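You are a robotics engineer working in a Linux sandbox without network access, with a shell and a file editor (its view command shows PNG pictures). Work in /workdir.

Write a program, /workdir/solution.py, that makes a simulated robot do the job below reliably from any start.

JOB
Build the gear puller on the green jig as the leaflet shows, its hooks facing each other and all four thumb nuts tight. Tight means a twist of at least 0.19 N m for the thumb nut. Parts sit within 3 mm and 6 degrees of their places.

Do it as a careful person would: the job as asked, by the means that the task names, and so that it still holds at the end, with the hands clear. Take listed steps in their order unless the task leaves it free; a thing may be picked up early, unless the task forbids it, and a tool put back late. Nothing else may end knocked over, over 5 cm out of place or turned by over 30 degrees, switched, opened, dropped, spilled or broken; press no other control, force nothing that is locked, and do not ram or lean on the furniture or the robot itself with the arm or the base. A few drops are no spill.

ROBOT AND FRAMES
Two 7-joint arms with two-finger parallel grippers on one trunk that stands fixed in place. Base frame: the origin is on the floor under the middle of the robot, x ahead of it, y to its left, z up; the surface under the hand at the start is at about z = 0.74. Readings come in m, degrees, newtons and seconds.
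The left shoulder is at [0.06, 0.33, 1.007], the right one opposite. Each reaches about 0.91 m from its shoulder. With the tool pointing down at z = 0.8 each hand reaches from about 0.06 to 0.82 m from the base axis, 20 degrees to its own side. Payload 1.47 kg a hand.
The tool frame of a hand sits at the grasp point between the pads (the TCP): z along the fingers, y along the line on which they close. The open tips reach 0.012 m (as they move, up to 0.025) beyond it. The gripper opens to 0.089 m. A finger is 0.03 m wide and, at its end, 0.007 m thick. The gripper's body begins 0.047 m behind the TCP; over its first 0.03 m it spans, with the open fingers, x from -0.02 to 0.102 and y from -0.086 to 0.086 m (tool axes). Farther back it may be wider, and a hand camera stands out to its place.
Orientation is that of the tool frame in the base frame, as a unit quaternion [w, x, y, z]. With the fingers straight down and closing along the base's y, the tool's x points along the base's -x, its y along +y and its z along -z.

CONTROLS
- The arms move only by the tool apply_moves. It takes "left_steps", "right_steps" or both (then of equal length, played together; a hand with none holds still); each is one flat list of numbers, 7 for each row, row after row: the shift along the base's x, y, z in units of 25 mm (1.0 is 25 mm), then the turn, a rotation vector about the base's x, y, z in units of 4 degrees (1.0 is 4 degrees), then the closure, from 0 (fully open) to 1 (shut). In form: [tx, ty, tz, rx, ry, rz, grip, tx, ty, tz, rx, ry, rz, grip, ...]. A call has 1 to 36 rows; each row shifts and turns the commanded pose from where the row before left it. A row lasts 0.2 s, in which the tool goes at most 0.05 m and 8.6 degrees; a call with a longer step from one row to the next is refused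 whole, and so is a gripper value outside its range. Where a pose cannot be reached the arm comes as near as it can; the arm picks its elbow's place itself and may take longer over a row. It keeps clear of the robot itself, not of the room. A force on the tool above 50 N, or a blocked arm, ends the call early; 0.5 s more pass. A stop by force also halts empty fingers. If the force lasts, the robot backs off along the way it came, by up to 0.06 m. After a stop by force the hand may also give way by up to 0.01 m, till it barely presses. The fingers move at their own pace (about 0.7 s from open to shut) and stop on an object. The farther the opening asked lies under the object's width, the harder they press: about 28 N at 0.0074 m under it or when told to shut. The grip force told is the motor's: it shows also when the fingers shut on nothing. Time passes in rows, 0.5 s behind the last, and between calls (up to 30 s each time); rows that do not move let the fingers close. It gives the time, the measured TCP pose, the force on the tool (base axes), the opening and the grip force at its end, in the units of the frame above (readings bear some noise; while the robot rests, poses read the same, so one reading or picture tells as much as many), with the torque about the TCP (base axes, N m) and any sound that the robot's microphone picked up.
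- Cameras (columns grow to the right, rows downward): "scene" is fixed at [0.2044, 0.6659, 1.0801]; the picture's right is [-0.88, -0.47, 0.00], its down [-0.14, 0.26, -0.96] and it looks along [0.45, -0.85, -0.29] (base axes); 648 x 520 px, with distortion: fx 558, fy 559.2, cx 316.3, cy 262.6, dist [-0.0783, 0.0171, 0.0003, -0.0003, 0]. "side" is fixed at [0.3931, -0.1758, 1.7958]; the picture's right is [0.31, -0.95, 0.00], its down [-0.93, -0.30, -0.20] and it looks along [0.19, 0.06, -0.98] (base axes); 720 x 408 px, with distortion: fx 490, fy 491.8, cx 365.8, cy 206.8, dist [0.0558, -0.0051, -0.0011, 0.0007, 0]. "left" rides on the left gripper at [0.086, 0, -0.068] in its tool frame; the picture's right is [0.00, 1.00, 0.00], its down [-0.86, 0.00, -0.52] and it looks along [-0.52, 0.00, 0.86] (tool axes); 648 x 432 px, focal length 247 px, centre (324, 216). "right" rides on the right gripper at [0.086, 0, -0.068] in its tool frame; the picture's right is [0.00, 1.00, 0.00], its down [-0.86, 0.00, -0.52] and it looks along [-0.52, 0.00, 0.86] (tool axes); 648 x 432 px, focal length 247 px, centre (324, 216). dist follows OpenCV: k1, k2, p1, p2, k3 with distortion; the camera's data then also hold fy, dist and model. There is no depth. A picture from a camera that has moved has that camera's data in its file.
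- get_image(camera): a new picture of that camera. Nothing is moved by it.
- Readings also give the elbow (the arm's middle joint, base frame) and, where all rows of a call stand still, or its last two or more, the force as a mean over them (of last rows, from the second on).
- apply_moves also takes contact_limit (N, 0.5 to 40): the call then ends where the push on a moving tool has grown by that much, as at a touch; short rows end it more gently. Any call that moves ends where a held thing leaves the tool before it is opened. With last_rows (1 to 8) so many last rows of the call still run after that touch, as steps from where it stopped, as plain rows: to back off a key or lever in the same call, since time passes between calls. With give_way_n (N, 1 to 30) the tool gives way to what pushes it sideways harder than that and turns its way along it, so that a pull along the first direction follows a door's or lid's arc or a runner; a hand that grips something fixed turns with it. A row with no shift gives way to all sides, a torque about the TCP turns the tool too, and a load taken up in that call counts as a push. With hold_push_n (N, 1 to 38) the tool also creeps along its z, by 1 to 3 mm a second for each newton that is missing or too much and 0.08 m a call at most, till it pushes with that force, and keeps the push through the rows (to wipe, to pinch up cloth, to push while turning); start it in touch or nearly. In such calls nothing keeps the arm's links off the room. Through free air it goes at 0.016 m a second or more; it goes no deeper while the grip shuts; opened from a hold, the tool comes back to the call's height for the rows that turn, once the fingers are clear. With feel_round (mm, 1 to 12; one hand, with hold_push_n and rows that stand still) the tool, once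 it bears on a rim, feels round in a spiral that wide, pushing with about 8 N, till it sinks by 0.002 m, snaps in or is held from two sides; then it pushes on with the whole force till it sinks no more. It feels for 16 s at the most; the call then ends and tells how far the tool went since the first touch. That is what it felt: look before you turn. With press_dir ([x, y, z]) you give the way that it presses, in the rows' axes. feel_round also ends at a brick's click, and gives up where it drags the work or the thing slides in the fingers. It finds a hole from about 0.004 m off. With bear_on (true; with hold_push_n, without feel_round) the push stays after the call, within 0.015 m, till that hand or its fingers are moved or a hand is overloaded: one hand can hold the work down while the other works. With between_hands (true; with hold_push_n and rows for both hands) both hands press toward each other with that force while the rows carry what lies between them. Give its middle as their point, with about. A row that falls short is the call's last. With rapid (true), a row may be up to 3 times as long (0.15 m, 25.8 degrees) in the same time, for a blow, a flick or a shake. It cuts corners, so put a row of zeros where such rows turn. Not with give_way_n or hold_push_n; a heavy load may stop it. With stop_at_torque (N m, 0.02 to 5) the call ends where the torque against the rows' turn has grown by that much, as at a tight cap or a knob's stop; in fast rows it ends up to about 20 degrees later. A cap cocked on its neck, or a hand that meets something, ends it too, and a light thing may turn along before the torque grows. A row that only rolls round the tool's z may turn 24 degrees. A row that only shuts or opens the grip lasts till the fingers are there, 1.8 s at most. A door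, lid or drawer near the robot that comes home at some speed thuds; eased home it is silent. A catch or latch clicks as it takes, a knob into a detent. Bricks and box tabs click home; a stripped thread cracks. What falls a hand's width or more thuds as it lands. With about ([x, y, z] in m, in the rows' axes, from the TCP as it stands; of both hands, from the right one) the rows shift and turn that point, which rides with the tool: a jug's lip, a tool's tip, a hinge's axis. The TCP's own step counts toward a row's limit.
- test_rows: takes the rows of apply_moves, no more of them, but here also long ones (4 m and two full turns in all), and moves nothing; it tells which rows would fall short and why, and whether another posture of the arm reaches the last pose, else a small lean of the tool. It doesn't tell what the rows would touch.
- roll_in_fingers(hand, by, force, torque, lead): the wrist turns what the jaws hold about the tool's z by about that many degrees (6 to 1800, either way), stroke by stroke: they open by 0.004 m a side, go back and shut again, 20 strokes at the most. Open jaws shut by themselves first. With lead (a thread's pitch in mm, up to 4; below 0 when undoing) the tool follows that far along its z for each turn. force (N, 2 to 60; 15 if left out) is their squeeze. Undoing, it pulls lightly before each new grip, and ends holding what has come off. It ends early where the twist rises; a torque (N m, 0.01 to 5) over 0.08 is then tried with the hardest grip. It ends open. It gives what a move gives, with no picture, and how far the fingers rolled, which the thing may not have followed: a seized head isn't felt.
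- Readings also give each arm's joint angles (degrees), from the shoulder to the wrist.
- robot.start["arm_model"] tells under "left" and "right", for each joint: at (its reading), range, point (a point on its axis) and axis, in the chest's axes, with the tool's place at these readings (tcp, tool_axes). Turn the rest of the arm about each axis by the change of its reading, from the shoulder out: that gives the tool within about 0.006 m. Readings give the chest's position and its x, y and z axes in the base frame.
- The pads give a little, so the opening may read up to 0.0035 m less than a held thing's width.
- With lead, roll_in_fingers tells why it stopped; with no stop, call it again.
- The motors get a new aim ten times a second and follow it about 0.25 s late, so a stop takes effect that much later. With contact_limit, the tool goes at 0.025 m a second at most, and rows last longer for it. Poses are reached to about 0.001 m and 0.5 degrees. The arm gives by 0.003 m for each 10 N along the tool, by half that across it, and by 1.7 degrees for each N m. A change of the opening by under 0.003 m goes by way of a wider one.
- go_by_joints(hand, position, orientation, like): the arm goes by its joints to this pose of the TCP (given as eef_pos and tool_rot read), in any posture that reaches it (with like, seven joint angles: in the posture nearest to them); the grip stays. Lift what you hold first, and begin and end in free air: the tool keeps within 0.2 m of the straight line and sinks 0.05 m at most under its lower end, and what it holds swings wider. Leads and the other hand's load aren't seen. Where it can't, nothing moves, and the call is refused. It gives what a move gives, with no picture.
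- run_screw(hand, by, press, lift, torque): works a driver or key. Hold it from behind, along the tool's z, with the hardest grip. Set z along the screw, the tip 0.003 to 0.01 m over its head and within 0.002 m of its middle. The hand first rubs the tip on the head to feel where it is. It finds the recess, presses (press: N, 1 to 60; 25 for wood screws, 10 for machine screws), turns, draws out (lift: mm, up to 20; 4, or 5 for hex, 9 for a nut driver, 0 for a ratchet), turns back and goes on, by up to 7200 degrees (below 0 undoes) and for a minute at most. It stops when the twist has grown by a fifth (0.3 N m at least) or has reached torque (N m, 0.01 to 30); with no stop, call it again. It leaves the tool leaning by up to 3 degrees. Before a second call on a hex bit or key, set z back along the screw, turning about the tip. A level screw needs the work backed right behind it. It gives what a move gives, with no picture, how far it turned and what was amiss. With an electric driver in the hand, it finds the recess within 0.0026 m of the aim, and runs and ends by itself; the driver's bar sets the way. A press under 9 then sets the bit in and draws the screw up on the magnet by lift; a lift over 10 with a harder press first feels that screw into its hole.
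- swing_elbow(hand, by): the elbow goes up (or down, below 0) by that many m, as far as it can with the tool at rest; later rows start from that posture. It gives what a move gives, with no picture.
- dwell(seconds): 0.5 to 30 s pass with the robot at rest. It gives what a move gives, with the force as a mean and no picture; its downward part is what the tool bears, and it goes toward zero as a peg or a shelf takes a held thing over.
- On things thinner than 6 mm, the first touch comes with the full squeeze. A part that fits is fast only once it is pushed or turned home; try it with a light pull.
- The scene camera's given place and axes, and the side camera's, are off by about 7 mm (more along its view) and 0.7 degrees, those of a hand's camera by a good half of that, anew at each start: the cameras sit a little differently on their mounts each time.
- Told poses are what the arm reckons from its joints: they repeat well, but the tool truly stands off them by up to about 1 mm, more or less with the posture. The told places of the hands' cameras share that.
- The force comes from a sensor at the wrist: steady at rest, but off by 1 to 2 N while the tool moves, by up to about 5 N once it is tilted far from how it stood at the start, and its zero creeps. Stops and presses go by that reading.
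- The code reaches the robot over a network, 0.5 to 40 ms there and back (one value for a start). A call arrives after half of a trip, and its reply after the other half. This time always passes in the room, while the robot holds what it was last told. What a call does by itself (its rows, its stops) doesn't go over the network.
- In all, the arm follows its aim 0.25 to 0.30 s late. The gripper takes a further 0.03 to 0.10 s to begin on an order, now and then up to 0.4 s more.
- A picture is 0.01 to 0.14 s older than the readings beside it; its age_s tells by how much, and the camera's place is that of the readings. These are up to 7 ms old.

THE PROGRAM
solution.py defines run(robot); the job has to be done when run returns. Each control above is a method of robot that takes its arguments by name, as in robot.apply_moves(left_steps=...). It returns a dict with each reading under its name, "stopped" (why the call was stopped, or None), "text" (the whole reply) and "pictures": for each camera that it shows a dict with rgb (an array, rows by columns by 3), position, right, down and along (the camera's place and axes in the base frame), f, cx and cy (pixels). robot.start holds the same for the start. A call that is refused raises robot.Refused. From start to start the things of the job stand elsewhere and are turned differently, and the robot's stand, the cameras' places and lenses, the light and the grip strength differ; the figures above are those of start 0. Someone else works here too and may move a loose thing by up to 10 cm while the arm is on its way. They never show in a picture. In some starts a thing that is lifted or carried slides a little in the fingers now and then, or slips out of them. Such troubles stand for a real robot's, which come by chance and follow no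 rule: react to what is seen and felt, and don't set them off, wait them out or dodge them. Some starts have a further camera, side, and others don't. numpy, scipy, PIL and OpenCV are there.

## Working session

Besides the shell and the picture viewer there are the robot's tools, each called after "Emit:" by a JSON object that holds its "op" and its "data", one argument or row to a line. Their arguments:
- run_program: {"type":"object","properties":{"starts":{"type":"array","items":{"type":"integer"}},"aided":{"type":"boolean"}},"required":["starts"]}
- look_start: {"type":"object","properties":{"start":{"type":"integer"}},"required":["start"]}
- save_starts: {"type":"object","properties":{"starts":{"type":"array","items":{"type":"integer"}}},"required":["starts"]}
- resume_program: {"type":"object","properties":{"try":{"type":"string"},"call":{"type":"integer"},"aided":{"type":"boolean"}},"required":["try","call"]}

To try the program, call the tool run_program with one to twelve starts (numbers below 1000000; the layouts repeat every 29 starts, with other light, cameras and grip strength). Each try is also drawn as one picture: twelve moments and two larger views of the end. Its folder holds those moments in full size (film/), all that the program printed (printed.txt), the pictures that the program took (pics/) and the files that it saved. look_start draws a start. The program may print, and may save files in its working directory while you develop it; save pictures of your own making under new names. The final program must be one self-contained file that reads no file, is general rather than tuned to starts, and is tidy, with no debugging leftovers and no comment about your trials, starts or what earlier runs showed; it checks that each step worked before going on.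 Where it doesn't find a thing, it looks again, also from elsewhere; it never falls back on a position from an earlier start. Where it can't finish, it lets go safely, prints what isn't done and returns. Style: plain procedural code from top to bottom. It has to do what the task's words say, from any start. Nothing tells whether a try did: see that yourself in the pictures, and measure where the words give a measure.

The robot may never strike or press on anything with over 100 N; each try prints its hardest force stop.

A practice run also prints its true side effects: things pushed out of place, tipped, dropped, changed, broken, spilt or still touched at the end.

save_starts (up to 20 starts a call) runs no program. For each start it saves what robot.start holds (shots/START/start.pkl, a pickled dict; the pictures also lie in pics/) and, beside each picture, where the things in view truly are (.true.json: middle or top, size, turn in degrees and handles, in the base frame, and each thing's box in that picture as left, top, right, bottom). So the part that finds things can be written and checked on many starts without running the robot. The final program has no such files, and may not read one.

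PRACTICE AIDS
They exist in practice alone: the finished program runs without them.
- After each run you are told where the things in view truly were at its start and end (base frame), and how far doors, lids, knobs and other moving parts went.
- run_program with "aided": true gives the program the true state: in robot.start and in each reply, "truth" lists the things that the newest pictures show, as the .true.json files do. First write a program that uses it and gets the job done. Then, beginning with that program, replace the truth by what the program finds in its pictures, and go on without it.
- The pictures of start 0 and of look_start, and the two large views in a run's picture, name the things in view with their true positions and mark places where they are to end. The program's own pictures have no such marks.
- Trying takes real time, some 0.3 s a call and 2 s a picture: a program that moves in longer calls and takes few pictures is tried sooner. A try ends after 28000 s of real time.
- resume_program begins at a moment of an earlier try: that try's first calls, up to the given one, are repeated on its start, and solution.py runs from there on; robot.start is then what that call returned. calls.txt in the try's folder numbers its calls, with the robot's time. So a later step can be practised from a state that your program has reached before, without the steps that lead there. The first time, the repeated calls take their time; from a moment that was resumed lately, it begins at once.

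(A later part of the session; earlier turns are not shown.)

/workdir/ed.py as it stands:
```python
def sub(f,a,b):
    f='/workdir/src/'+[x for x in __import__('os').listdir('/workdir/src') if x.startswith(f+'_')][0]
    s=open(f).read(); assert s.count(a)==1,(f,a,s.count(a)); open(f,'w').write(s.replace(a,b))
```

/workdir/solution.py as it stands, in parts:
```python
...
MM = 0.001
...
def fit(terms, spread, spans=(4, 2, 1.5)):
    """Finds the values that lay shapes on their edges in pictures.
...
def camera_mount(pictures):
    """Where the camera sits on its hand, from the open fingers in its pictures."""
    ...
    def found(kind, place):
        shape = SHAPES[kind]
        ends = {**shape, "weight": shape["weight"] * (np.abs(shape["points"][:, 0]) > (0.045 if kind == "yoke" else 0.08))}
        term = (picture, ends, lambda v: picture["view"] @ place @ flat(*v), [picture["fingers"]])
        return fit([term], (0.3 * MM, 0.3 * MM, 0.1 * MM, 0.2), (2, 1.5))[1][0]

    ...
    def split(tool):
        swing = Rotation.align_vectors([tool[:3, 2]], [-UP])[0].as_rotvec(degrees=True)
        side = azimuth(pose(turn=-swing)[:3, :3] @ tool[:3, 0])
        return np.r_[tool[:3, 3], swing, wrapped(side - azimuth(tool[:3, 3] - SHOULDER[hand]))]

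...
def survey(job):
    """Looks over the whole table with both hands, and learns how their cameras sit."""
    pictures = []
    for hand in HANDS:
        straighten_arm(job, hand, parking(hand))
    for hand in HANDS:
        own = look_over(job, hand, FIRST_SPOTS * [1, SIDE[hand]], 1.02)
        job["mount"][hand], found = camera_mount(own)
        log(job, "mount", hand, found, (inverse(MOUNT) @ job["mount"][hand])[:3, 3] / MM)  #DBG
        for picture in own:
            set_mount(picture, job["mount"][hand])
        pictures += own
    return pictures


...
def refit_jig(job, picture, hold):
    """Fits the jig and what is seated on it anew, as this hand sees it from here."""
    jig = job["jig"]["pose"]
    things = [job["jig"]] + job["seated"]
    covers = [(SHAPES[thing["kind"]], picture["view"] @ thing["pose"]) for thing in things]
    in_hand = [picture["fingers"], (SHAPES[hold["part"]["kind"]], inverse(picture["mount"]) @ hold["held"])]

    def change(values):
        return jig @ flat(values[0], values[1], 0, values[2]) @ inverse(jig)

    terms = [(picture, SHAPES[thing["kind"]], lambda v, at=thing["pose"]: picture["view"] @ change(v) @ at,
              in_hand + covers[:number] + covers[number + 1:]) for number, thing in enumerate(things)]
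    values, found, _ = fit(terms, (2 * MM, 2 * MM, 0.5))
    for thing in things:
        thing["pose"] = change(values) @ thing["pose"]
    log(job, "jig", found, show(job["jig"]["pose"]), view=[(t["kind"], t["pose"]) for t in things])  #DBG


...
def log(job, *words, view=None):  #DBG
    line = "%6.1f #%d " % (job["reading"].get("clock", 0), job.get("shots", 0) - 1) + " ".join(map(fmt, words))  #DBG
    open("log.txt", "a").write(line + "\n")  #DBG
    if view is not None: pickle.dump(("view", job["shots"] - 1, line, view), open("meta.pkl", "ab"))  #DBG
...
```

```bash
cd /workdir; cat build.py; cat src/a_geometry.py src/b_shapes.py src/c_fit.py
```

```text
import glob, sys
text=''.join(open(f).read() for f in sorted(glob.glob('/workdir/src/*.py')))
if 'final' in sys.argv:
    text='\n'.join(l for l in text.split('\n') if not l.endswith('#DBG')).rstrip('\n')+'\n'
open('/workdir/solution.py','w').write(text); compile(text,'solution.py','exec'); print(len(text.split('\n')),'lines')
from functools import lru_cache
from itertools import product

import cv2
import numpy as np
from scipy import fft
from scipy.spatial import ConvexHull
from scipy.spatial.distance import cdist
from scipy.spatial.transform import Rotation

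MM = 0.001
UP = np.array([0.0, 0.0, 1.0])


# ---------------------------------------------------------------- poses (4 x 4 matrices)

def pose(at=(0, 0, 0), turn=(0, 0, 0)):
    """A pose from a place and a rotation vector in degrees."""
    out = np.eye(4)
    out[:3, :3] = cv2.Rodrigues(np.radians(np.array(turn, float)))[0]
    out[:3, 3] = at
    return out


def flat(x, y, z, yaw=0.0):
    return pose((x, y, z), (0, 0, yaw))


def inverse(frame):
    out = np.eye(4)
    out[:3, :3] = frame[:3, :3].T
    out[:3, 3] = -frame[:3, :3].T @ frame[:3, 3]
    return out


def apply(frame, points):
    return np.asarray(points) @ frame[:3, :3].T + frame[:3, 3]


def shifted(frame, by):
    out = frame.copy()
    out[:3, 3] += by
    return out


def turn_between(start, end):
    """The rotation vector (degrees, outer axes) that turns one pose into another."""
    return Rotation.from_matrix(end[:3, :3] @ start[:3, :3].T).as_rotvec(degrees=True)


def azimuth(vector):
    return np.degrees(np.arctan2(vector[1], vector[0]))


def wrapped(angle, period=360):
    return (angle + period / 2) % period - period / 2


def length(vector):
    return np.linalg.norm(vector)


def unit(vector):
    return vector / np.linalg.norm(vector, axis=-1, keepdims=True)


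def raised(frame, by):
    return shifted(frame, UP * by)


def swung(frame, point, angle):
    """A pose turned about the upright through a point."""
    return pose(point, UP * angle) @ pose(-point) @ frame


# ---------------------------------------------------------------- shapes, given in mm

def arc(radius, x=0.0, y=0.0, count=24, start=0.0, span=None):
    steps = np.arange(count) * (360 / count if span is None else span / (count - 1))
    angles = np.radians(start + steps)
    return np.column_stack([x + radius * np.cos(angles), y + radius * np.sin(angles)])


def oblong(x0, x1, y0, y1):
    return np.array([[x0, y0], [x1, y0], [x1, y1], [x0, y1]], float)


def at_height(outline, z):
    return np.column_stack([outline, np.full(len(outline), z)])


def prism(outline, z0, z1):
    return np.vstack([at_height(outline, z0), at_height(outline, z1)])


def solid_shape(pieces):
    """Convex pieces as their faces' planes and their corners."""
    planes = [np.unique(ConvexHull(piece).equations.round(5), axis=0) * [1, 1, 1, MM] for piece in pieces]
    return {"solids": planes, "pieces": [piece * MM for piece in pieces], "corners": np.vstack(pieces) * MM}


def make_shape(pieces, holes=(), spacing=1.5):
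    """Convex pieces and the rims of holes, as solids and as points along their edges.

    Each edge point has its direction and the normals of the two faces that meet there.
    """
    edges, shape = [], solid_shape(pieces)
    for number, piece in enumerate(pieces):
        hull = ConvexHull(piece)
        for face, (corners, beside) in enumerate(zip(hull.simplices, hull.neighbors)):
            for k, other in enumerate(beside):
                first, second = hull.equations[face, :3], hull.equations[other, :3]
                if other > face and first @ second < 0.9999:
                    edges.append((piece[corners[k - 1]], piece[corners[k - 2]], first, second, number))
    for outline, z, normal in holes:
        rim = at_height(outline, z)
        for a, b in zip(rim, np.roll(rim, -1, axis=0)):
            edges.append((a, b, normal * UP, unit(np.cross(UP, b - a)), -1))
    rows = []
    for a, b, first, second, number in edges:
        count = max(1, round(length(b - a) / spacing))
        for share in (np.arange(count) + 0.5) / count:
            rows.append([*(a + share * (b - a)), *unit(b - a), *first, *second, length(b - a) / count, number])
    rows = np.array(rows)
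    for number, solid in enumerate(shape["solids"]):
        covered = (rows[:, :3] * MM @ solid[:, :3].T + solid[:, 3]).max(axis=1) < 0.1 * MM
        rows = rows[~covered | (rows[:, 13] == number) | (rows[:, 13] < 0)]
    return {"points": rows[:, :3] * MM, "along": rows[:, 3:6], "first": rows[:, 6:9], "second": rows[:, 9:12],
            "weight": rows[:, 12] / spacing, **shape}


def wire_shape(lines):
    """A shape of straight edges that always show, each given as (start, end, number of points) and mirrored in y."""
    points, along = [], []
    for (start, end, count), mirror in product(lines, np.array([[1, 1, 1], [1, -1, 1]])):
        points += list(np.linspace(start * mirror, end * mirror, 2 * count + 1)[1::2])
        along += [unit(end * mirror - start * mirror)] * count
    facing = np.tile([1.0, 0, 0], (len(points), 1))
    return {"points": np.array(points) * MM, "along": np.array(along), "first": facing, "second": -facing,
            "weight": np.ones(len(points)), "solids": []}


def placed_shape(shape, frame):
    """The same shape, given in a frame in which it has this pose."""
    return {"weight": shape["weight"], "solids": [solid @ inverse(frame) for solid in shape["solids"]],
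            "pieces": [apply(frame, piece) for piece in shape["pieces"]],
            **{key: apply(frame, shape[key]) for key in ("points", "corners")},
            **{key: shape[key] @ frame[:3, :3].T for key in ("along", "first", "second")}}


# ---------------------------------------------------------------- the parts, the jig and the gripper

TABLE = 0.74
JIG_TOP = 0.752
FAR_POCKET, NEAR_POCKET = np.array([64.5, 32.0]), np.array([15.0, 56.0])
BOLT_HEAD, BOLT_LENGTH, STRAP_THICK, LEG_THICK, NUT_HEIGHT = 5.3, 39.3, 4.0, 16.0, 15.0
RAIL_TOP = 0.755
FLOORS = (TABLE, JIG_TOP, RAIL_TOP)
LEAFLET_WIDTH, LEAFLET_SLOPE = 0.42, 2.55
THREAD_PITCH = 1.25


def across_x(radius, x, z, count=16):
    return np.column_stack([np.full(count, x), arc(radius, count=count) + [0, z]])


def leg_shape():
    """A leg with its eye at the origin, its shank along -x and its hook towards +y."""
    shank = np.vstack([arc(9.3, count=17, start=-100, span=200), [[-12, 8.1], [-85, 5.3], [-85, -5.3], [-12, -8.1]]])
    foot = np.array([[-85, 5.3], [-92.2, 19.3], [-94.6, 19.0], [-96.6, -1.8], [-91.6, -5.4], [-85, -5.3]])
    return make_shape([prism(outline, 0.5, 15.5) for outline in (shank, foot)],
                      [(arc(5.1, count=16), 16, 1), (arc(5.1, count=16), 0, -1)])


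def jig_shape():
    pieces, holes = [prism(oblong(-86, 86, -84, 84), -12, 0)], []
    for side in (1, -1):
        pieces.append(prism(oblong(-56, -44, side * 40, side * 76), 0, 4))
        for y in (45.7, 70.3):
            pieces.append(np.vstack([at_height(arc(3, -50, side * y, 12), 4), at_height(arc(2, -50, side * y, 12), 14)]))
        for x, y in (FAR_POCKET, NEAR_POCKET):
            holes.append((arc(8.78, x, side * y, 6, 30), 0, 1))
    return make_shape(pieces, holes, 2.0)


STRAP_OUTLINE = np.vstack([arc(10, 27.5, 0, 13, -90, 180), arc(10, -27.5, 0, 13, 90, 180)])
YOKE_OUTLINE = np.vstack([arc(9.8, 0, 32, 13, 5, 170), [[-13, 9.5], [-13, -9.5]],
                          arc(9.8, 0, -32, 13, 185, 170), [[13, -9.5], [13, 9.5]]])
SHAPES = {
    "bolt": make_shape([prism(arc(7.3, count=6), 0, BOLT_HEAD),
                        np.vstack([prism(arc(3.95, count=20), BOLT_HEAD, 37.3), at_height(arc(2.95, count=20), BOLT_LENGTH)])]),
    "nut": make_shape([prism(arc(11.5, count=32), 3.8, NUT_HEIGHT), prism(arc(8), 0, 3.8)],
                      [(arc(4.2, count=16), NUT_HEIGHT, 1), (arc(4.2, count=16), 0, -1)]),
    "strap": make_shape([prism(STRAP_OUTLINE, 0.5, 3.5)], [(arc(4.9, x, 0, 16), 3.5, 1) for x in (27.5, -27.5)]),
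    "yoke": make_shape([prism(YOKE_OUTLINE, 0.4, 15.5),
                        np.vstack([across_x(0.5, -68, 8), across_x(5.2, -58, 8), across_x(5.2, 52.2, 8)]),
                        np.vstack([across_x(7.5, 52.2, 8, 6), across_x(7.5, 65.7, 8, 6)])],
                       [(arc(5.1, 0, y, 16), 16, 1) for y in (32, -32)]),
    "leg": leg_shape(),
    "jig": jig_shape(),
    "rest": make_shape([prism(oblong(-100, 100, -25, 25), 0, 5)] + [prism(oblong(-100, 100, y, y + 8), 5, 14.4) for y in (-20, 12)]),
}

# The ways in which a part may lie, as its pose over the floor. A kind's last word names the part.
FALLEN = {"lying bolt": pose((-0.020, 0, 0.0069), (0, 94.5, 0)) @ flat(0, 0, 0, 30),
          "lying nut": pose((-0.0095, 0, 0.0116), (0, 90, 0)),
          "upturned nut": pose((0, 0, NUT_HEIGHT * MM), (0, 180, 0)),
          "edgewise strap": pose((0, 0.002, 0.010), (90, 0, 0)),
          "hook-up leg": pose((0, 0, 0.0093), (0, -2.4, 0)) @ pose((0, 0.008, 0), (90, 0, 0)),
          "hook-down leg": pose((0, 0, 0.0093), (0, 6.2, 0)) @ pose((0, -0.008, 0), (-90, 0, 0))}
LIES = {"yoke": pose(), "left leg": pose((0, 0, LEG_THICK * MM), (180, 0, 0)), "right leg": pose(),
        "nut": pose(), "strap": pose(), "bolt": pose(), **FALLEN}
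MIRRORED = {"left leg": "right leg", "right leg": "left leg"}
SHAPES.update({kind: placed_shape(SHAPES[kind.split()[-1]], frame) for kind, frame in LIES.items()})

MOUNT = pose((0.0862, 0, -0.0676))
MOUNT[:3, :3] = np.transpose([[0, 1, 0], [-0.85587, 0, -0.5172], [-0.5172, 0, 0.85587]])
WIDE_OPEN = 0.0889


def tip_reach(opening):
    """How far the fingertips reach beyond the TCP at this opening."""
    return np.sqrt(0.055 ** 2 - (opening / 2 - 0.009) ** 2) - 0.030


def finger_pieces(opening):
    """The fingers, their links and the palm as convex pieces, in mm in the tool's frame."""
    pad, tip = opening / 2 / MM, tip_reach(opening) / MM
    pieces = [prism(oblong(-38, 38, -60, 60), -140, -51)]
    for side in (1, -1):
        pieces.append(prism(oblong(-15.5, 15.5, side * pad, side * (pad + 7)), tip - 38, tip))
        pieces.append(prism(oblong(-8, 8, side * (pad + 1), side * (pad + 14.5)), tip - 42, tip - 14))
        pieces.append(np.vstack([at_height(oblong(-16, 16, side * (pad + 1), side * (pad + 15)), tip - 40),
                                 at_height(oblong(-16, 16, side * (pad + 3), side * (pad + 29)), tip - 58),
                                 at_height(oblong(-20, 20, side * 10, side * 58), -75)]))
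    return pieces


# ---------------------------------------------------------------- fitting shapes to the edges in pictures

def to_pixels(picture, points):
    """Pixels of points that are given in the camera's frame."""
    return points[..., :2] / np.maximum(points[..., 2:], MM) * picture["f"] + picture["centre"]


def hidden(points, eye, solids, margin):
    """Which points have one of the solids, grown by the margin, between them and the eye."""
    out = np.zeros(len(points), bool)
    for solid in solids:
        room = margin - points @ solid[:, :3].T - solid[:, 3]
        rate = (eye - points) @ solid[:, :3].T
        share = room / np.where(np.abs(rate) < 1e-9, 1e-9, rate)
        enter = np.where(rate <= -1e-9, share, 0).max(axis=1, initial=0)
        leave = np.where(rate > -1e-9, share, 1).min(axis=1, initial=1)
        out |= enter < leave
    return out


def visible_edges(picture, shape, frame, blockers):
    """The edge points that show when the shape has this pose in the camera's frame."""
    eye = inverse(frame)[:3, 3]
    sight = unit(eye - shape["points"])
    first, second = (sight * shape["first"]).sum(axis=1), (sight * shape["second"]).sum(axis=1)
    sharp = (shape["first"] * shape["second"]).sum(axis=1) < 0.6
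    outline = first * second < 0
    shown = np.flatnonzero(outline | (sharp & (first > 0) & (second > 0)))
    shown = shown[~hidden(shape["points"][shown], eye, shape["solids"], -0.3 * MM)]
    seen = apply(frame, shape["points"][shown])
    pixels = to_pixels(picture, seen)
    keep = ((pixels > 3) & (pixels < np.array(picture["rgb"].shape[1::-1]) - 4)).all(axis=1)
    for other, place in blockers:
        back = inverse(place)
        keep[keep] = ~hidden(apply(back, seen[keep]), back[:3, 3], other["solids"], 0.8 * MM)
    return shown[keep]


def find_edges(picture, shape, frame, shown, span):
    """Looks across each shown edge point for steps in colour, up to span pixels off."""
    points = shape["points"][shown]
    pixels = to_pixels(picture, apply(frame, points))
    run = to_pixels(picture, apply(frame, points + MM * shape["along"][shown])) - pixels
    along = unit(run + 1e-9)
    across = along[:, ::-1] * [1, -1]
    offsets = np.arange(-span - 1.5, span + 1.6, 0.5)
    grid = pixels[:, None] + offsets[:, None] * across[:, None]
    colour = sum(cv2.remap(picture["smooth"], (grid + side * along[:, None]).astype(np.float32), None,
                           cv2.INTER_CUBIC, borderMode=cv2.BORDER_REPLICATE) for side in (-0.8, 0, 0.8)) / 3
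    step = np.linalg.norm(colour[:, 2:] - colour[:, :-2], axis=2)
    left, middle, right = step[:, :-2], step[:, 1:-1], step[:, 2:]
    peak = (middle > left) & (middle >= right)
    where = offsets[2:-2] + 0.25 * (right - left) / np.maximum(2 * middle - left - right, 1e-6)
    contrast = middle / (colour[:, 2:-2].mean(axis=2) + 40)
    strength = np.where(peak, contrast ** 2 / (contrast ** 2 + 0.1 ** 2), 0)
    weight = shape["weight"][shown] * np.minimum(np.linalg.norm(run, axis=1), 2.0)
    return pixels, across, np.where(peak, where, 0), strength, weight


def fit(terms, spread, spans=(4, 2, 1.5)):
    """Finds the values that lay shapes on their edges in pictures.

    A term is (picture, shape, function from the values to the pose in the camera's frame, blockers).
    The values start at zero and are expected within spread. Gives the values, the share of each
    term's edges that was found, and the values' standard errors.
    """
    spread = np.array(spread, float)
    values, nudges = np.zeros(len(spread)), np.diag(spread) * 0.01
    for span in spans:
        slopes, offers, strengths, weights, owners = [], [], [], [], []
        for number, (picture, shape, frame_of, blockers) in enumerate(terms):
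            frame = frame_of(values)
            shown = visible_edges(picture, shape, frame, blockers)
            if len(shown):
                pixels, across, where, strength, weight = find_edges(picture, shape, frame, shown, span)
                moved = [to_pixels(picture, apply(frame_of(values + n), shape["points"][shown])) for n in nudges]
                slopes.append(((np.array(moved) - pixels) * across).sum(axis=2).T * 100)
                offers.append(where), strengths.append(strength), weights.append(weight)
                owners.append(np.full(len(shown), number))
        if not slopes:
            return values, np.zeros(len(terms)), spread
        slope, offer, strength, weight, owner = map(np.concatenate, (slopes, offers, strengths, weights, owners))
        change, rows = np.zeros(len(spread)), np.arange(len(slope))
        for width in np.geomspace(span * 0.6, max(0.5, span * 0.25), 5):
            support = strength * np.exp(-0.5 * ((offer - (slope @ change)[:, None]) / width) ** 2)
            best = support.argmax(axis=1)
            trust = support[rows, best] * weight
            normal = slope.T @ (slope * trust[:, None]) + np.eye(len(spread)) * 2
            change = np.linalg.solve(normal, slope.T @ (offer[rows, best] * trust) - 2 * values / spread)
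        values = values + change * spread
    found = np.bincount(owner, trust, len(terms)) / np.maximum(np.bincount(owner, weight, len(terms)), 1e-6)
    return values, found, np.sqrt(2 * np.diag(np.linalg.inv(normal))) * spread
```

```bash
cd /workdir && cat src/d_find.py src/z_debug.py
```

```text
# ---------------------------------------------------------------- finding things in the hands' pictures

FINGER_LINES = [((15.48, 46.2, 9.95), (15.48, 50.3, 9.95), 6), ((15.48, 51.7, 8.45), (15.48, 51.7, -6), 16),
                ((7.48, 58.68, -9), (7.48, 58.68, -27), 20), ((12, 44.72, 10.89), (-11, 44.72, 10.89), 20),
                ((-14.86, 44.72, 6), (-14.86, 44.72, -22), 30), ((6.48, 66, -34.2), (6.48, 78, -46.19), 30)]
LEAFLET_SIDES = [((-3, 210, 0), (70, 210, 186), 60)]
CELL = 1.5 * MM


def loop(outline):
    return np.vstack([outline, outline[:1]])


def leg_looks(hook):
    outline = np.vstack([arc(9.3, count=13, start=-90, span=180), [[-85, 5.3], [-92.2, 19.3], [-94.6, 19.0], [-96.6, -1.8],
                                                                   [-91.6, -5.4], [-85, -5.3]]])
    return {"origin": 0.044, "yaws": range(0, 360, 4), "skin": at_height(oblong(-70, -20, -2, 2), 16),
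            "outlines": [(15.5, loop(shape * [1, hook] + [44, 0])) for shape in (outline, arc(4.8))]}


def spindle_outline(steps):
    """The outline of a round thing on its side, from (x, radius) along it."""
    return loop(np.vstack([steps, np.array(steps[::-1]) * [1, -1]]))


def brightness(picture):
    return np.log(picture["smooth"] + 25)


def balanced(picture, colours):
    """Red, green and blue, with the table's colour counting as white."""
    return np.moveaxis((colours + 6) / (np.median(picture["smooth"][:200:8, ::8], axis=(0, 1)) + 6), -1, 0)


def brassiness(picture):
    red, green, blue = balanced(picture, picture["smooth"])
    return np.dstack([np.log(np.clip(np.minimum(red, green) / blue, 1.15, 1.9))] * 3) * 2


# How each kind of thing looks from above: its outlines at their heights, its possible turns, points that bear its colour.
LOOKS = {
    "bolt": {"yaws": [0], "also": (0, 20, 40), "close": (0, 20, -20), "skin": at_height(arc(1.5, count=6), 38),
             "outlines": [(4, loop(arc(7))), (39, loop(arc(3.4)))]},
    "lying bolt": {"yaws": range(0, 360, 8), "skin": at_height(oblong(-10, 12, -2, 2), 8),
                   "outlines": [(5, spindle_outline([(-20, 7), (-14.7, 7), (-14.6, 4), (19, 4)])),
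                                (10, spindle_outline([(-20, 3.6), (-14.7, 3.6), (-14.6, 1.8), (3, 1.8)]))]},
    "nut": {"yaws": [0], "skin": at_height(arc(8, count=12), 15),
            "outlines": [(15, loop(arc(radius))) for radius in (11.5, 4.2, 4.2)]},
    "upturned nut": {"yaws": [0], "skin": at_height(arc(6.5, count=12), 15), "favour": 0.14,
                     "outlines": [(11, loop(arc(11.5))), (15, loop(arc(4.2))), (15, loop(arc(4.2)))]},
    "lying nut": {"yaws": range(0, 360, 10), "skin": at_height(oblong(-3, 3, -4, 4), 22), "shade": brassiness, "handicap": -0.06,
                  "outlines": [(12, spindle_outline([(-9.5, 8), (-5.7, 8), (-5.6, 11.5), (5.5, 11.5)]))]},
    "strap": {"yaws": range(0, 180, 5), "skin": at_height(oblong(-15, 15, -4, 4), 4),
              "outlines": [(3, loop(outline)) for outline in (STRAP_OUTLINE, arc(4.7, 27.5), arc(4.7, -27.5))]},
    "edgewise strap": {"yaws": range(0, 180, 4), "also": (0, 180), "skin": at_height(oblong(-15, 15, -0.5, 0.5), 17),
                       "outlines": [(z, loop(oblong(-30, 30, -1.7, 1.7))) for z in (1, 19.5)], "handicap": 0.06, "if aslant": 0.1},
    "yoke": {"yaws": range(0, 180, 4), "also": (0, 180), "skin": at_height(oblong(-6, 6, -18, 18), 16),
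             "outlines": [(15.5, loop(outline)) for outline in (YOKE_OUTLINE, arc(4.8, 0, 32), arc(4.8, 0, -32))]
             + [(8, np.array([[x * 15, y], [x * 55, y]])) for x in (1, -1) for y in (5.2, -5.2)]},
    "left leg": leg_looks(-1),
    "right leg": leg_looks(1),
    "hook-up leg": {"origin": 0.044, "yaws": range(0, 180, 4), "also": (0, 180), "skin": at_height(oblong(-70, -20, -2, 2), 14),
                    "outlines": [(13, loop(oblong(-52, 53, -7.5, 7.5)))]},
    "hook-down leg": {"origin": 0.044, "yaws": range(0, 180, 4), "also": (0, 180), "skin": at_height(oblong(-70, -20, -2, 2), 21),
                      "outlines": [(20, loop(oblong(-52, 53, -7.5, 7.5)))], "handicap": 0.07},
    "jig": {"yaws": range(-42, 43, 3), "skin": at_height(arc(78, count=12), 0), "outlines": [(0, loop(oblong(-86, 86, -84, 84)))]},
}


def family(kind):
    return kind.split()[-1]


def camera_mount(pictures):
    """Where the camera sits on its hand, from the open fingers in its pictures."""
    stack, edges = np.array([picture["smooth"] for picture in pictures]), wire_shape(FINGER_LINES)
    stages = (stack.max(axis=0), (30, 24, 16, 10, 6, 4)), (stack.mean(axis=0), (3, 2, 1.5))

    def fit_from(mount):
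        for blend, spans in stages:
            term = ({**pictures[0], "smooth": blend}, edges, lambda v: inverse(mount @ pose(v[:3], v[3:])), [])
            values, found, _ = fit([term], [6 * MM] * 3 + [0.5] * 3, spans)
            mount = mount @ pose(values[:3], values[3:])
        return mount, found[0]

    return best_of(fit_from(MOUNT @ pose(shift)) for shift in product((0, 6 * MM, -6 * MM), repeat=3))


def set_mount(picture, mount):
    """Gives a picture its camera's pose, and marks what the fingers cover."""
    pieces = finger_pieces(picture["opening"])
    clear = np.ones(picture["rgb"].shape[:2], np.float32)
    for piece in pieces:
        corners = np.clip(to_pixels(picture, apply(inverse(mount), piece * MM)), -9999, 9999)
        cv2.fillConvexPoly(clear, cv2.convexHull(corners.astype(np.int32)), 0)
    picture.update(mount=mount, view=inverse(picture["tool"] @ mount), fingers=(solid_shape(pieces), inverse(mount)),
                   clear=cv2.erode(clear, np.ones((7, 7)), borderValue=0))


def grid(window):
    """The x and y of the cells in a window (x0, x1, y0, y1), rows along x."""
    return np.meshgrid(np.arange(window[0], window[1], CELL), np.arange(window[2], window[3], CELL), indexing="ij")


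def from_above(picture, image, window, z):
    """An image in the picture's pixels, laid out on the window's cells at height z."""
    lens = np.array([[picture["f"], 0, picture["centre"][0]], [0, picture["f"], picture["centre"][1]], [0, 0, 1]])
    warp = lens @ picture["view"][:3] @ [[0, CELL, window[0]], [CELL, 0, window[2]], [0, 0, z], [0, 0, 1]]
    return cv2.warpPerspective(image, warp, grid(window)[0].shape[::-1], flags=cv2.INTER_LINEAR | cv2.WARP_INVERSE_MAP)


def slants(picture, window, z):
    """For each cell, how far it lies aside of the camera for each metre below it, as x + iy."""
    (x, y), eye = grid(window), inverse(picture["view"])[:3, 3]
    return ((x - eye[0] + 1j * (y - eye[1])) / (eye[2] - z) + 1e-9).astype(np.complex64)


def in_sight(picture, points):
    """Which points the leaflet doesn't hide from the camera."""
    to_sheet = np.array([[1, 0], [0, 1], [-1 / LEAFLET_SLOPE, 0]])
    eye, points = (apply(inverse(picture["leaflet"]), at) @ to_sheet for at in (inverse(picture["view"])[:3, 3], points))
    behind = np.maximum(points[..., 0], 0)
    across = eye[1] + (points[..., 1] - eye[1]) * eye[0] / (eye[0] - behind)
    return (behind == 0) | (np.abs(across) > LEAFLET_WIDTH / 2)


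def view_trust(picture, window, z):
    slant, along, (x, y) = slants(picture, window, z), picture["view"][2, :3], grid(window)
    shown = (slant.real * along[0] + slant.imag * along[1] > along[2]) & in_sight(picture, np.dstack([x, y, np.full_like(x, z)]))
    return from_above(picture, picture["clear"], window, z) * shown / (1 + np.abs(slant) ** 4)


def edges_of(image, rows_first, contrast):
    """Edges as complex numbers: the size is the strength, the angle twice the direction."""
    down, right = cv2.Scharr(image, -1, 0, 1) / 16, cv2.Scharr(image, -1, 1, 0) / 16
    edge = ((down + 1j * right if rows_first else right + 1j * down) ** 2).mean(axis=2)
    return -edge / (np.abs(edge) + contrast ** 2)


def edge_field(pictures, window, z, shade=brightness):
    """The edges that lie at height z, as all the pictures show them together."""
    total, weight = 0, 0.1
    for picture in pictures:
        trust = view_trust(picture, window, z)
        total += trust * edges_of(from_above(picture, shade(picture), window, z), True, 0.15)
        weight += trust
    return total / weight


def shank_field(pictures, window, floor):
    """How well the two sides of an upright bolt show over each cell."""
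    total, weight = 0, 0.1
    for picture in pictures:
        plumb, (v, u) = to_pixels(picture, -picture["view"][:3, 2]), np.indices(picture["clear"].shape)
        ray = np.exp(-2j * np.arctan2(v - plumb[1], u - plumb[0]))
        upright = (edges_of(brightness(picture), False, 0.1) * ray).real.astype(np.float32)
        sides = sum(from_above(picture, upright, window, floor + z * MM) for z in range(8, 37, 4)) / 8
        slant, (rows, columns) = slants(picture, window, floor), np.indices(sides.shape, np.float32)
        aside = 1j * slant / np.abs(slant) * np.float32(MM / CELL)
        left, right = (cv2.remap(sides, columns + off * aside.imag, rows + off * aside.real, cv2.INTER_LINEAR) for off in (4, -4))
        trust = view_trust(picture, window, floor + 20 * MM) / (1 + (0.2 / np.maximum(np.abs(slant), 0.01)) ** 2)
        total += trust * (np.minimum(left, right) / 2 + (left + right) / 4)
        weight += trust
    return total / weight


def match_outlines(fields, outlines, yaws):
    """Slides outlines, given as (height, points in mm), over the edge fields. Gives the best score and yaw per cell."""
    rows, columns = fields[outlines[0][0]].shape
    size = [fft.next_fast_len(cells + 150) for cells in (rows, columns)]
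    spectra = {z: fft.fft2(field, size) for z, field in fields.items()}
    best, best_yaw = np.full((rows, columns), -1.0), np.zeros((rows, columns))
    for yaw in yaws:
        patterns, count = {z: np.zeros(size, np.complex64) for z in fields}, 0
        for z, outline in outlines:
            corners = (outline @ [1, 1j]) * np.exp(1j * np.radians(yaw)) * MM / CELL
            way = np.r_[0, np.abs(np.diff(corners)).cumsum()]
            points = np.interp(np.linspace(0, way[-1], int(3 * way[-1]) + 2), way, corners)
            middles, steps = (points[1:] + points[:-1]) / 2, np.diff(points)
            cells = middles.real.round().astype(int), middles.imag.round().astype(int)
            np.add.at(patterns[z], cells, (steps / abs(steps)) ** 2)
            count += len(steps)
        total = sum(spectra[z] * fft.fft2(patterns[z]).conj() for z in fields)
        score = fft.ifft2(total).real[:rows, :columns] / count
        best, best_yaw = np.maximum(best, score), np.where(score > best, yaw, best_yaw)
    return best, best_yaw


def peaks(score, window, count):
    """The best matches, each as its cell and its x and y."""
    score, out = score.copy(), []
    for _ in range(count):
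        row, column = np.unravel_index(score.argmax(), score.shape)
        out.append(((row, column), window[0] + row * CELL, window[2] + column * CELL))
        cv2.circle(score, (int(column), int(row)), int(15 * MM / CELL), -1, -1)
    return out


def best_views(pictures, point, count=4):
    """The pictures that show this point, the nearest first."""
    views = []
    for picture in pictures:
        seen = apply(picture["view"], point)
        u, v = to_pixels(picture, seen).astype(int)
        if 0 <= v < len(picture["clear"]) and 0 <= u < len(picture["clear"].T) and picture["clear"][v, u] and in_sight(picture, point):
            views.append((length(seen), len(views), picture))
    return [picture for _, _, picture in sorted(views)[:count]]


def middle_of(kind, place):
    corners = SHAPES[kind]["corners"]
    return apply(place, (corners.max(axis=0) + corners.min(axis=0)) / 2)


def fit_thing(pictures, kind, place, spans=(4, 2, 1.5), others=(), free=False):
    """Lays a thing on its edges by sliding and turning it on its floor or, if free, in every way.

    Gives its pose and the share of its edges that was found.
    """
    middle = middle_of(kind, place)

    def moved(values):
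        x, y, yaw, z, roll, pitch = np.pad(values, (0, 6 - len(values)))
        return pose(middle + (x, y, z), (roll, pitch, yaw)) @ pose(-middle) @ place

    terms = [(picture, SHAPES[kind], lambda v, view=picture["view"]: view @ moved(v),
              [picture["fingers"]] + [(shape, picture["view"] @ frame) for shape, frame in others])
             for picture in pictures]
    values, found, _ = fit(terms, [4 * MM, 4 * MM, 15 if kind == "bolt" else 5] + [8 * MM, 10, 10] * free, spans)
    return moved(values), found.mean() if len(found) else 0.0


def other_way(kind, place):
    """The kind and the pose of a yoke with its spindle the other way round, or of a leg with its hook on the other side."""
    return (kind, place @ flat(0, 0, 0, 180)) if kind == "yoke" else (MIRRORED[kind], place)


def looks_reversed(picture, kind, place):
    """Whether the ends of a yoke's spindle, or a leg's hook, fit better the other way."""
    def found(kind, place):
        shape = SHAPES[kind]
        ends = {**shape, "weight": shape["weight"] * (np.abs(shape["points"][:, 0]) > (0.045 if kind == "yoke" else 0.08))}
        term = (picture, ends, lambda v: picture["view"] @ place @ flat(*v), [picture["fingers"]])
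        return fit([term], (0.3 * MM, 0.3 * MM, 0.1 * MM, 0.2), (2, 1.5))[1][0]

    return kind in ("yoke", *MIRRORED) and found(*other_way(kind, place)) > found(kind, place) + 0.03


def best_of(fits):
    return max(fits, key=lambda item: item[1])


def fit_fallen(pictures, kind, start):
    """Fits a thing that may have fallen anywhere: flat on one of the floors, or else at any height and slant."""
    centre, fits = middle_of(kind, pose()), []
    for slant in ((0, 0, 0), (0, 22, 0), (0, -22, 0), (28, 0, 0), (-28, 0, 0)):
        fits.append(fit_thing(pictures, kind, start @ pose(centre, slant) @ pose(-centre), (7, 4, 2, 1.5), free=True))
        if fits[-1][1] > 0.5:
            break
    place, found = best_of(fits)
    x, y, z = apply(place, centre)
    offs = [abs(z - centre[2] - floor) for floor in FLOORS]
    fits = [fit_thing(pictures, kind, flat(x, y, floor, azimuth(place[:, 0])) @ pose(centre * (-1, -1, 0)))
            for floor, off in zip(FLOORS, offs) if off < 0.012]
    return best_of(fits + [(place, found - 0.06)] * bool(place[2, 2] < 0.994 or min(offs) > 0.0035))


def colour_fits(picture, kind, place):
    """Whether a thing is brass, red, green or steel, as its kind should be."""
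    pixels = to_pixels(picture, apply(picture["view"] @ place, LOOKS[kind]["skin"] * MM)).astype(np.float32)[None]
    colours = cv2.remap(picture["smooth"], pixels, None, cv2.INTER_LINEAR, borderMode=cv2.BORDER_REPLICATE)[0]
    red, green, blue = balanced(picture, np.median(colours, axis=0))
    steel = blue > 0.85 * red
    return {"nut": not steel and green > 0.55 * red, "yoke": green < 0.6 * red, "jig": green > red,
            "leg": steel and green < 0.8}.get(family(kind), steel and green > 0.3)


def match_kind(pictures, window, kind, floor, earlier):
    """How well a kind of thing fits on a floor at each cell, and at what yaw. Edges in the earlier pictures don't count."""
    looks, fields = LOOKS[kind], {}
    for z in {z for z, _ in looks["outlines"]}:
        now, before = (edge_field(views, window, floor + z * MM, looks.get("shade", brightness)) for views in (pictures, earlier))
        fields[z] = now - before
    score, yaw = match_outlines(fields, looks["outlines"], looks["yaws"])
    if kind == "bolt":
        score = np.sqrt(np.maximum(score, 0) * np.maximum(shank_field(pictures, window, floor), 0)) * 1.7
    return score, yaw


def search(pictures, window, kind, count, floor=None, earlier=()):
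    """Looks for a kind of thing on a floor or, with none given, at any height. Gives what may be one, with a score."""
    looks, heights = LOOKS[kind], [floor] if floor else TABLE + np.array([0, 13, 28, 42]) * MM
    scores, yaws = np.stack([match_kind(pictures, window, kind, height, earlier) for height in heights], axis=-1)
    out = []
    for cell, x, y in peaks(scores.max(axis=2), window, 5 * count):
        match, yaw, z = max(zip(scores[cell], yaws[cell], heights))
        views = best_views(pictures, (x, y, z + 0.01))
        starts = [flat(x, y, z, yaw + more) @ flat(looks.get("origin", 0), 0, 0) for more in looks.get("also", [0])]
        if len(out) < count and match > 0.15 and any(colour_fits(view, kind, starts[0]) for view in views):
            place, _ = best_of((fit_thing if floor else fit_fallen)(views, kind, start) for start in starts)
            found = np.mean([fit_thing([view], kind, place, (3, 1.5))[1] for view in views])
            doubt = looks.get("handicap", 0) + looks.get("if aslant", 0) * (place[2, 3] not in FLOORS) + 0.07 * (len(views) == 1)
            out.append({"kind": kind, "pose": place, "score": np.cbrt(match * found ** 2) - doubt})
    return out


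def leaflet_foot(pictures, jig):
    """The pose of the leaflet's foot: the long straight edge on the table behind the jig, between the leaflet's sides."""
    window = (jig[0, 3] + 0.14, jig[0, 3] + 0.36, jig[1, 3] - 0.42, jig[1, 3] + 0.42)
    line = np.array([[0, -LEAFLET_WIDTH / 2], [0, LEAFLET_WIDTH / 2]]) / MM
    score, yaws = match_outlines({0: edge_field(pictures, window, TABLE)}, [(0, line)], np.arange(-12, 12.1, 0.5))
    cell, x, y = peaks(score, window, 1)[0]
    sides, fits = wire_shape(LEAFLET_SIDES), []
    for aside in np.arange(-0.042, 0.043, 0.006):
        foot = flat(x, y, TABLE, yaws[cell]) @ flat(0, aside, 0)
        terms = [(picture, sides, lambda v, at=picture["view"] @ foot: at @ flat(*v, 0), [picture["fingers"]]) for picture in pictures]
        values, found, _ = fit(terms, (MM, 4 * MM))
        fits.append((foot @ flat(0, values[1], 0), found.sum()))
    return best_of(fits)[0]


import pickle  #DBG
def fmt(v):  #DBG
    if isinstance(v, (float, np.floating)): return "%.3g" % v  #DBG
    if isinstance(v, np.ndarray): return "[" + " ".join("%.2f" % x if abs(x) < 1 else "%.1f" % x for x in v.ravel()) + "]"  #DBG
    return str(v)  #DBG
def show(T):  #DBG
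    z = T[:3, 2] * (1 if T[2, 2] > 0 else -1)  #DBG
    return "(%.1f %.1f %.1f y%.1f t%.1f,%.1f)" % (*T[:3, 3] / MM, azimuth(T[:, 0]), *np.degrees(np.arcsin(z[:2])))  #DBG
def log(job, *words, view=None):  #DBG
    line = "%6.1f #%d " % (job["reading"].get("clock", 0), job.get("shots", 0) - 1) + " ".join(map(fmt, words))  #DBG
    open("log.txt", "a").write(line + "\n")  #DBG
    if view is not None: pickle.dump(("view", job["shots"] - 1, line, view), open("meta.pkl", "ab"))  #DBG
def log_reply(job, hand, what):  #DBG
    r = job["reading"]  #DBG
    extra = {k: v for k, v in r.items() if not k.startswith(("left_", "right_", "chest")) and k not in ("text", "pictures", "clock", "stopped", "truth") and "joints allow" not in k}  #DBG
    log(job, "   .", hand[0], what, show(tool_of(job, hand)), "F", np.array(r[hand + "_force"]), "M", np.array(r[hand + "_moment"]), "op %.1f" % (r[hand + "_opening"] / MM), r[hand + "_finger_force"], (r["stopped"] or "")[:60], [k for k in extra if "stopped in" not in k] and extra or "", held_truth(job, hand))  #DBG
def log_picture(job, hand, picture):  #DBG
    job["shots"] = job.get("shots", 0) + 1  #DBG
    pickle.dump(("picture", job["shots"] - 1, hand, {k: picture[k] for k in ("tool", "opening", "mount", "f", "centre")}, job["truth"]), open("meta.pkl", "ab"))  #DBG
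def nut_truth(job, stroke):  #DBG
    T = job["reading"].get("truth") or []  #DBG
    return [(t["name"][-4:], t["yaw"], t["centre"][2]) for t in T if length(np.array(t["centre"][:2]) - stroke["axis"][:2]) < .005]  #DBG
def held_truth(job, hand):  #DBG
    T = job["reading"].get("truth") or []; tool = tool_of(job, hand)  #DBG
    T = [t for t in T if length(np.array(t["centre"]) - apply(tool, (0, 0, .025))) < .05 and t["name"].split()[-1] in ("bolt", "nut", "strap", "yoke", "leg")]  #DBG
    if job["grip"][hand] < 1 or not T: return ""  #DBG
    t = min(T, key=lambda t: length(np.array(t["centre"]) - apply(tool, (0, 0, .025))))  #DBG
    return "HT %s %.1f %.1f %.1f %d %.0f" % (t["name"].split()[-1], *apply(inverse(tool), t["centre"]) / MM, t["tilt"], wrapped(t["yaw"] - azimuth(tool[:, 0])))  #DBG
```

```bash
cd /workdir && cat > /tmp/e5.py <<'EOF'
from ed import sub
sub('g', '''        job["mount"][hand], found = camera_mount(own)
        log(job, "mount", hand, found, (inverse''', '''        job["mount"][hand] = camera_mount(own)
        log(job, "mount", hand, (inverse''')
sub('d', "for shift in product((0, 6 * MM, -6 * MM), repeat=3))", "for shift in product((0, 6 * MM, -6 * MM), repeat=3))[0]")
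sub('c', '''Gives the values, the share of each
    term's edges that was found, and the values' standard errors.''', '''Gives the values, and the share of each
    term's edges that was found.''')
sub('c', "return values, np.zeros(len(terms)), spread", "return values, np.zeros(len(terms))")
sub('c', '''    found = np.bincount(owner, trust, len(terms)) / np.maximum(np.bincount(owner, weight, len(terms)), 1e-6)
    return values, found, np.sqrt(2 * np.diag(np.linalg.inv(normal))) * spread''', '''    return values, np.bincount(owner, trust, len(terms)) / np.maximum(np.bincount(owner, weight, len(terms)), 1e-6)''')
import glob
for f in glob.glob('src/*.py'):
    s = open(f).read(); n = s.count('values, found, _ = fit(')
    if n: open(f, 'w').write(s.replace('values, found, _ = fit(', 'values, found = fit(')); print(f, n)
sub('i', "    values, found = fit(terms, (2 * MM, 2 * MM, 0.5))", "    values, _ = fit(terms, (2 * MM, 2 * MM, 0.5))")
sub('i', 'log(job, "jig", found, show', 'log(job, "jig", _, show')
EOF
python3 /tmp/e5.py; grep -n "[ (]fit(" src/*.py | cut -c1-170; python3 build.py final; cat > /tmp/lint.py <<'EOF'
import ast, builtins, collections
src=open('/workdir/solution.py').read(); T=ast.parse(src)
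loads=collections.Counter(n.id for n in ast.walk(T) if isinstance(n,ast.Name) and isinstance(n.ctx,ast.Load))
top=set()
for n in T.body:
    if isinstance(n,ast.FunctionDef): top.add(n.name)
    elif isinstance(n,(ast.Import,ast.ImportFrom)): top|={a.asname or a.name for a in n.names}
    else: top|={x.id for x in ast.walk(n) if isinstance(x,ast.Name) and isinstance(x.ctx,ast.Store)}
print('unused top', [t for t in top if not loads[t]])
for f in T.body:
    if isinstance(f,ast.FunctionDef):
        st={x.id for x in ast.walk(f) if isinstance(x,ast.Name) and isinstance(x.ctx,ast.Store)}|{a.arg for a in ast.walk(f) if isinstance(a,ast.arg)}|{x.name for x in ast.walk(f) if isinstance(x,(ast.FunctionDef,ast.ExceptHandler)) and x is not f and x.name}
        ld={x.id for x in ast.walk(f) if isinstance(x,ast.Name) and isinstance(x.ctx,ast.Load)}
        if st-ld-{'_'}: print(f.name,'unused',st-ld-{'_'})
        und=ld-st-top-set(dir(builtins))
        if und: print(f.name,'UNDEFINED',und)
L=src.split('\n'); print('long',[(i+1,len(l)) for i,l in enumerate(L) if len(l)>132])
print([l for l in L if 'truth' in l or 'open(' in l or 'log(' in l.replace('np.log(','') or 'print(' in l])
EOF
python3 /tmp/lint.py
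```

```text
src/i_seat.py 1
src/h_handle.py 1
src/d_find.py 3
src/c_fit.py:62:def fit(terms, spread, spans=(4, 2, 1.5)):
src/d_find.py:84:            values, found = fit([term], [6 * MM] * 3 + [0.5] * 3, spans)
src/d_find.py:231:    values, found = fit(terms, [4 * MM, 4 * MM, 15 if kind == "bolt" else 5] + [8 * MM, 10, 10] * free, spans)
src/d_find.py:246:        return fit([term], (0.3 * MM, 0.3 * MM, 0.1 * MM, 0.2), (2, 1.5))[1][0]
src/d_find.py:319:        values, found = fit(terms, (MM, 4 * MM))
src/h_handle.py:51:        values, found = fit([term], spread, spans)
src/i_seat.py:17:    values, _ = fit(terms, (2 * MM, 2 * MM, 0.5))
1787 lines
unused top []
has_slid unused {'job'}
hand_over unused {'giver'}
long [(201, 133), (536, 135), (647, 135), (935, 137), (979, 135), (1028, 140), (1092, 135), (1291, 133), (1316, 133), (1352, 142), (1671, 133)]
['        print("Stopped early:", refusal)', '        print("Not done: these parts aren\'t in place:", ", ".join(step["kind"] for step in open_steps(job)))', '        print("Not done: the full twist wasn\'t felt on", loose_nuts, "of the nuts.")']
```

```bash
cd /workdir && for n in 201 536 647 935 979 1028 1092 1291 1316 1352 1671; do sed -n "${n}p" solution.py; done
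```

```text
    "rest": make_shape([prism(oblong(-100, 100, -25, 25), 0, 5)] + [prism(oblong(-100, 100, y, y + 8), 5, 14.4) for y in (-20, 12)]),
        if 0 <= v < len(picture["clear"]) and 0 <= u < len(picture["clear"].T) and picture["clear"][v, u] and in_sight(picture, point):
        terms = [(picture, sides, lambda v, at=picture["view"] @ foot: at @ flat(*v, 0), [picture["fingers"]]) for picture in pictures]
              for grasp in grasps_at(use, (x, 0), [side], width, (14, 1, 15), (2, 12.6), range(0, 43, 6), (0,), LEANS, cost + side / 60)]
    "lying nut": [([(0, 0)], (0, 180), 23.5, (4, 10, 13), (3, 8)), ([(-2, 0)], (75, 90, 105, 255, 270, 285), 15, (3, 6, 17), (4, 12))],
        if all(tool[0, 0] > 0.5 and tool[2, 2] < 0.15 and tool[1, 2] * side < -0.5 for tool, side in zip(tools, (SIDE[hand], -SIDE[hand]))):
    spots = [jig[:2, 3] + (x, y) for x in np.arange(-0.24, 0.05, 0.02) for y in np.arange(-0.28, 0.29, 0.02) if max(-x, abs(y)) > 0.11]
        kinds, floor = [kind for kind in LIES if family(kind) == name and kind not in FALLEN], RAIL_TOP if name == "strap" else TABLE
    bonus = {kind: looks.get("favour", 0) - looks.get("handicap", 0) + 0.05 * (kind == old["kind"]) for kind, looks in LOOKS.items()}
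    new, old = (to_pixels(picture, apply(inverse(picture["mount"]) @ frame, SHAPES[kind]["points"][shown])) for frame in (held, hold["held"]))
        return {"kind": kind, "seat": flat(point[0] * MM, side * point[1] * MM, z * MM, side * yaw), "depth": depth * MM, "tries": 0}
```

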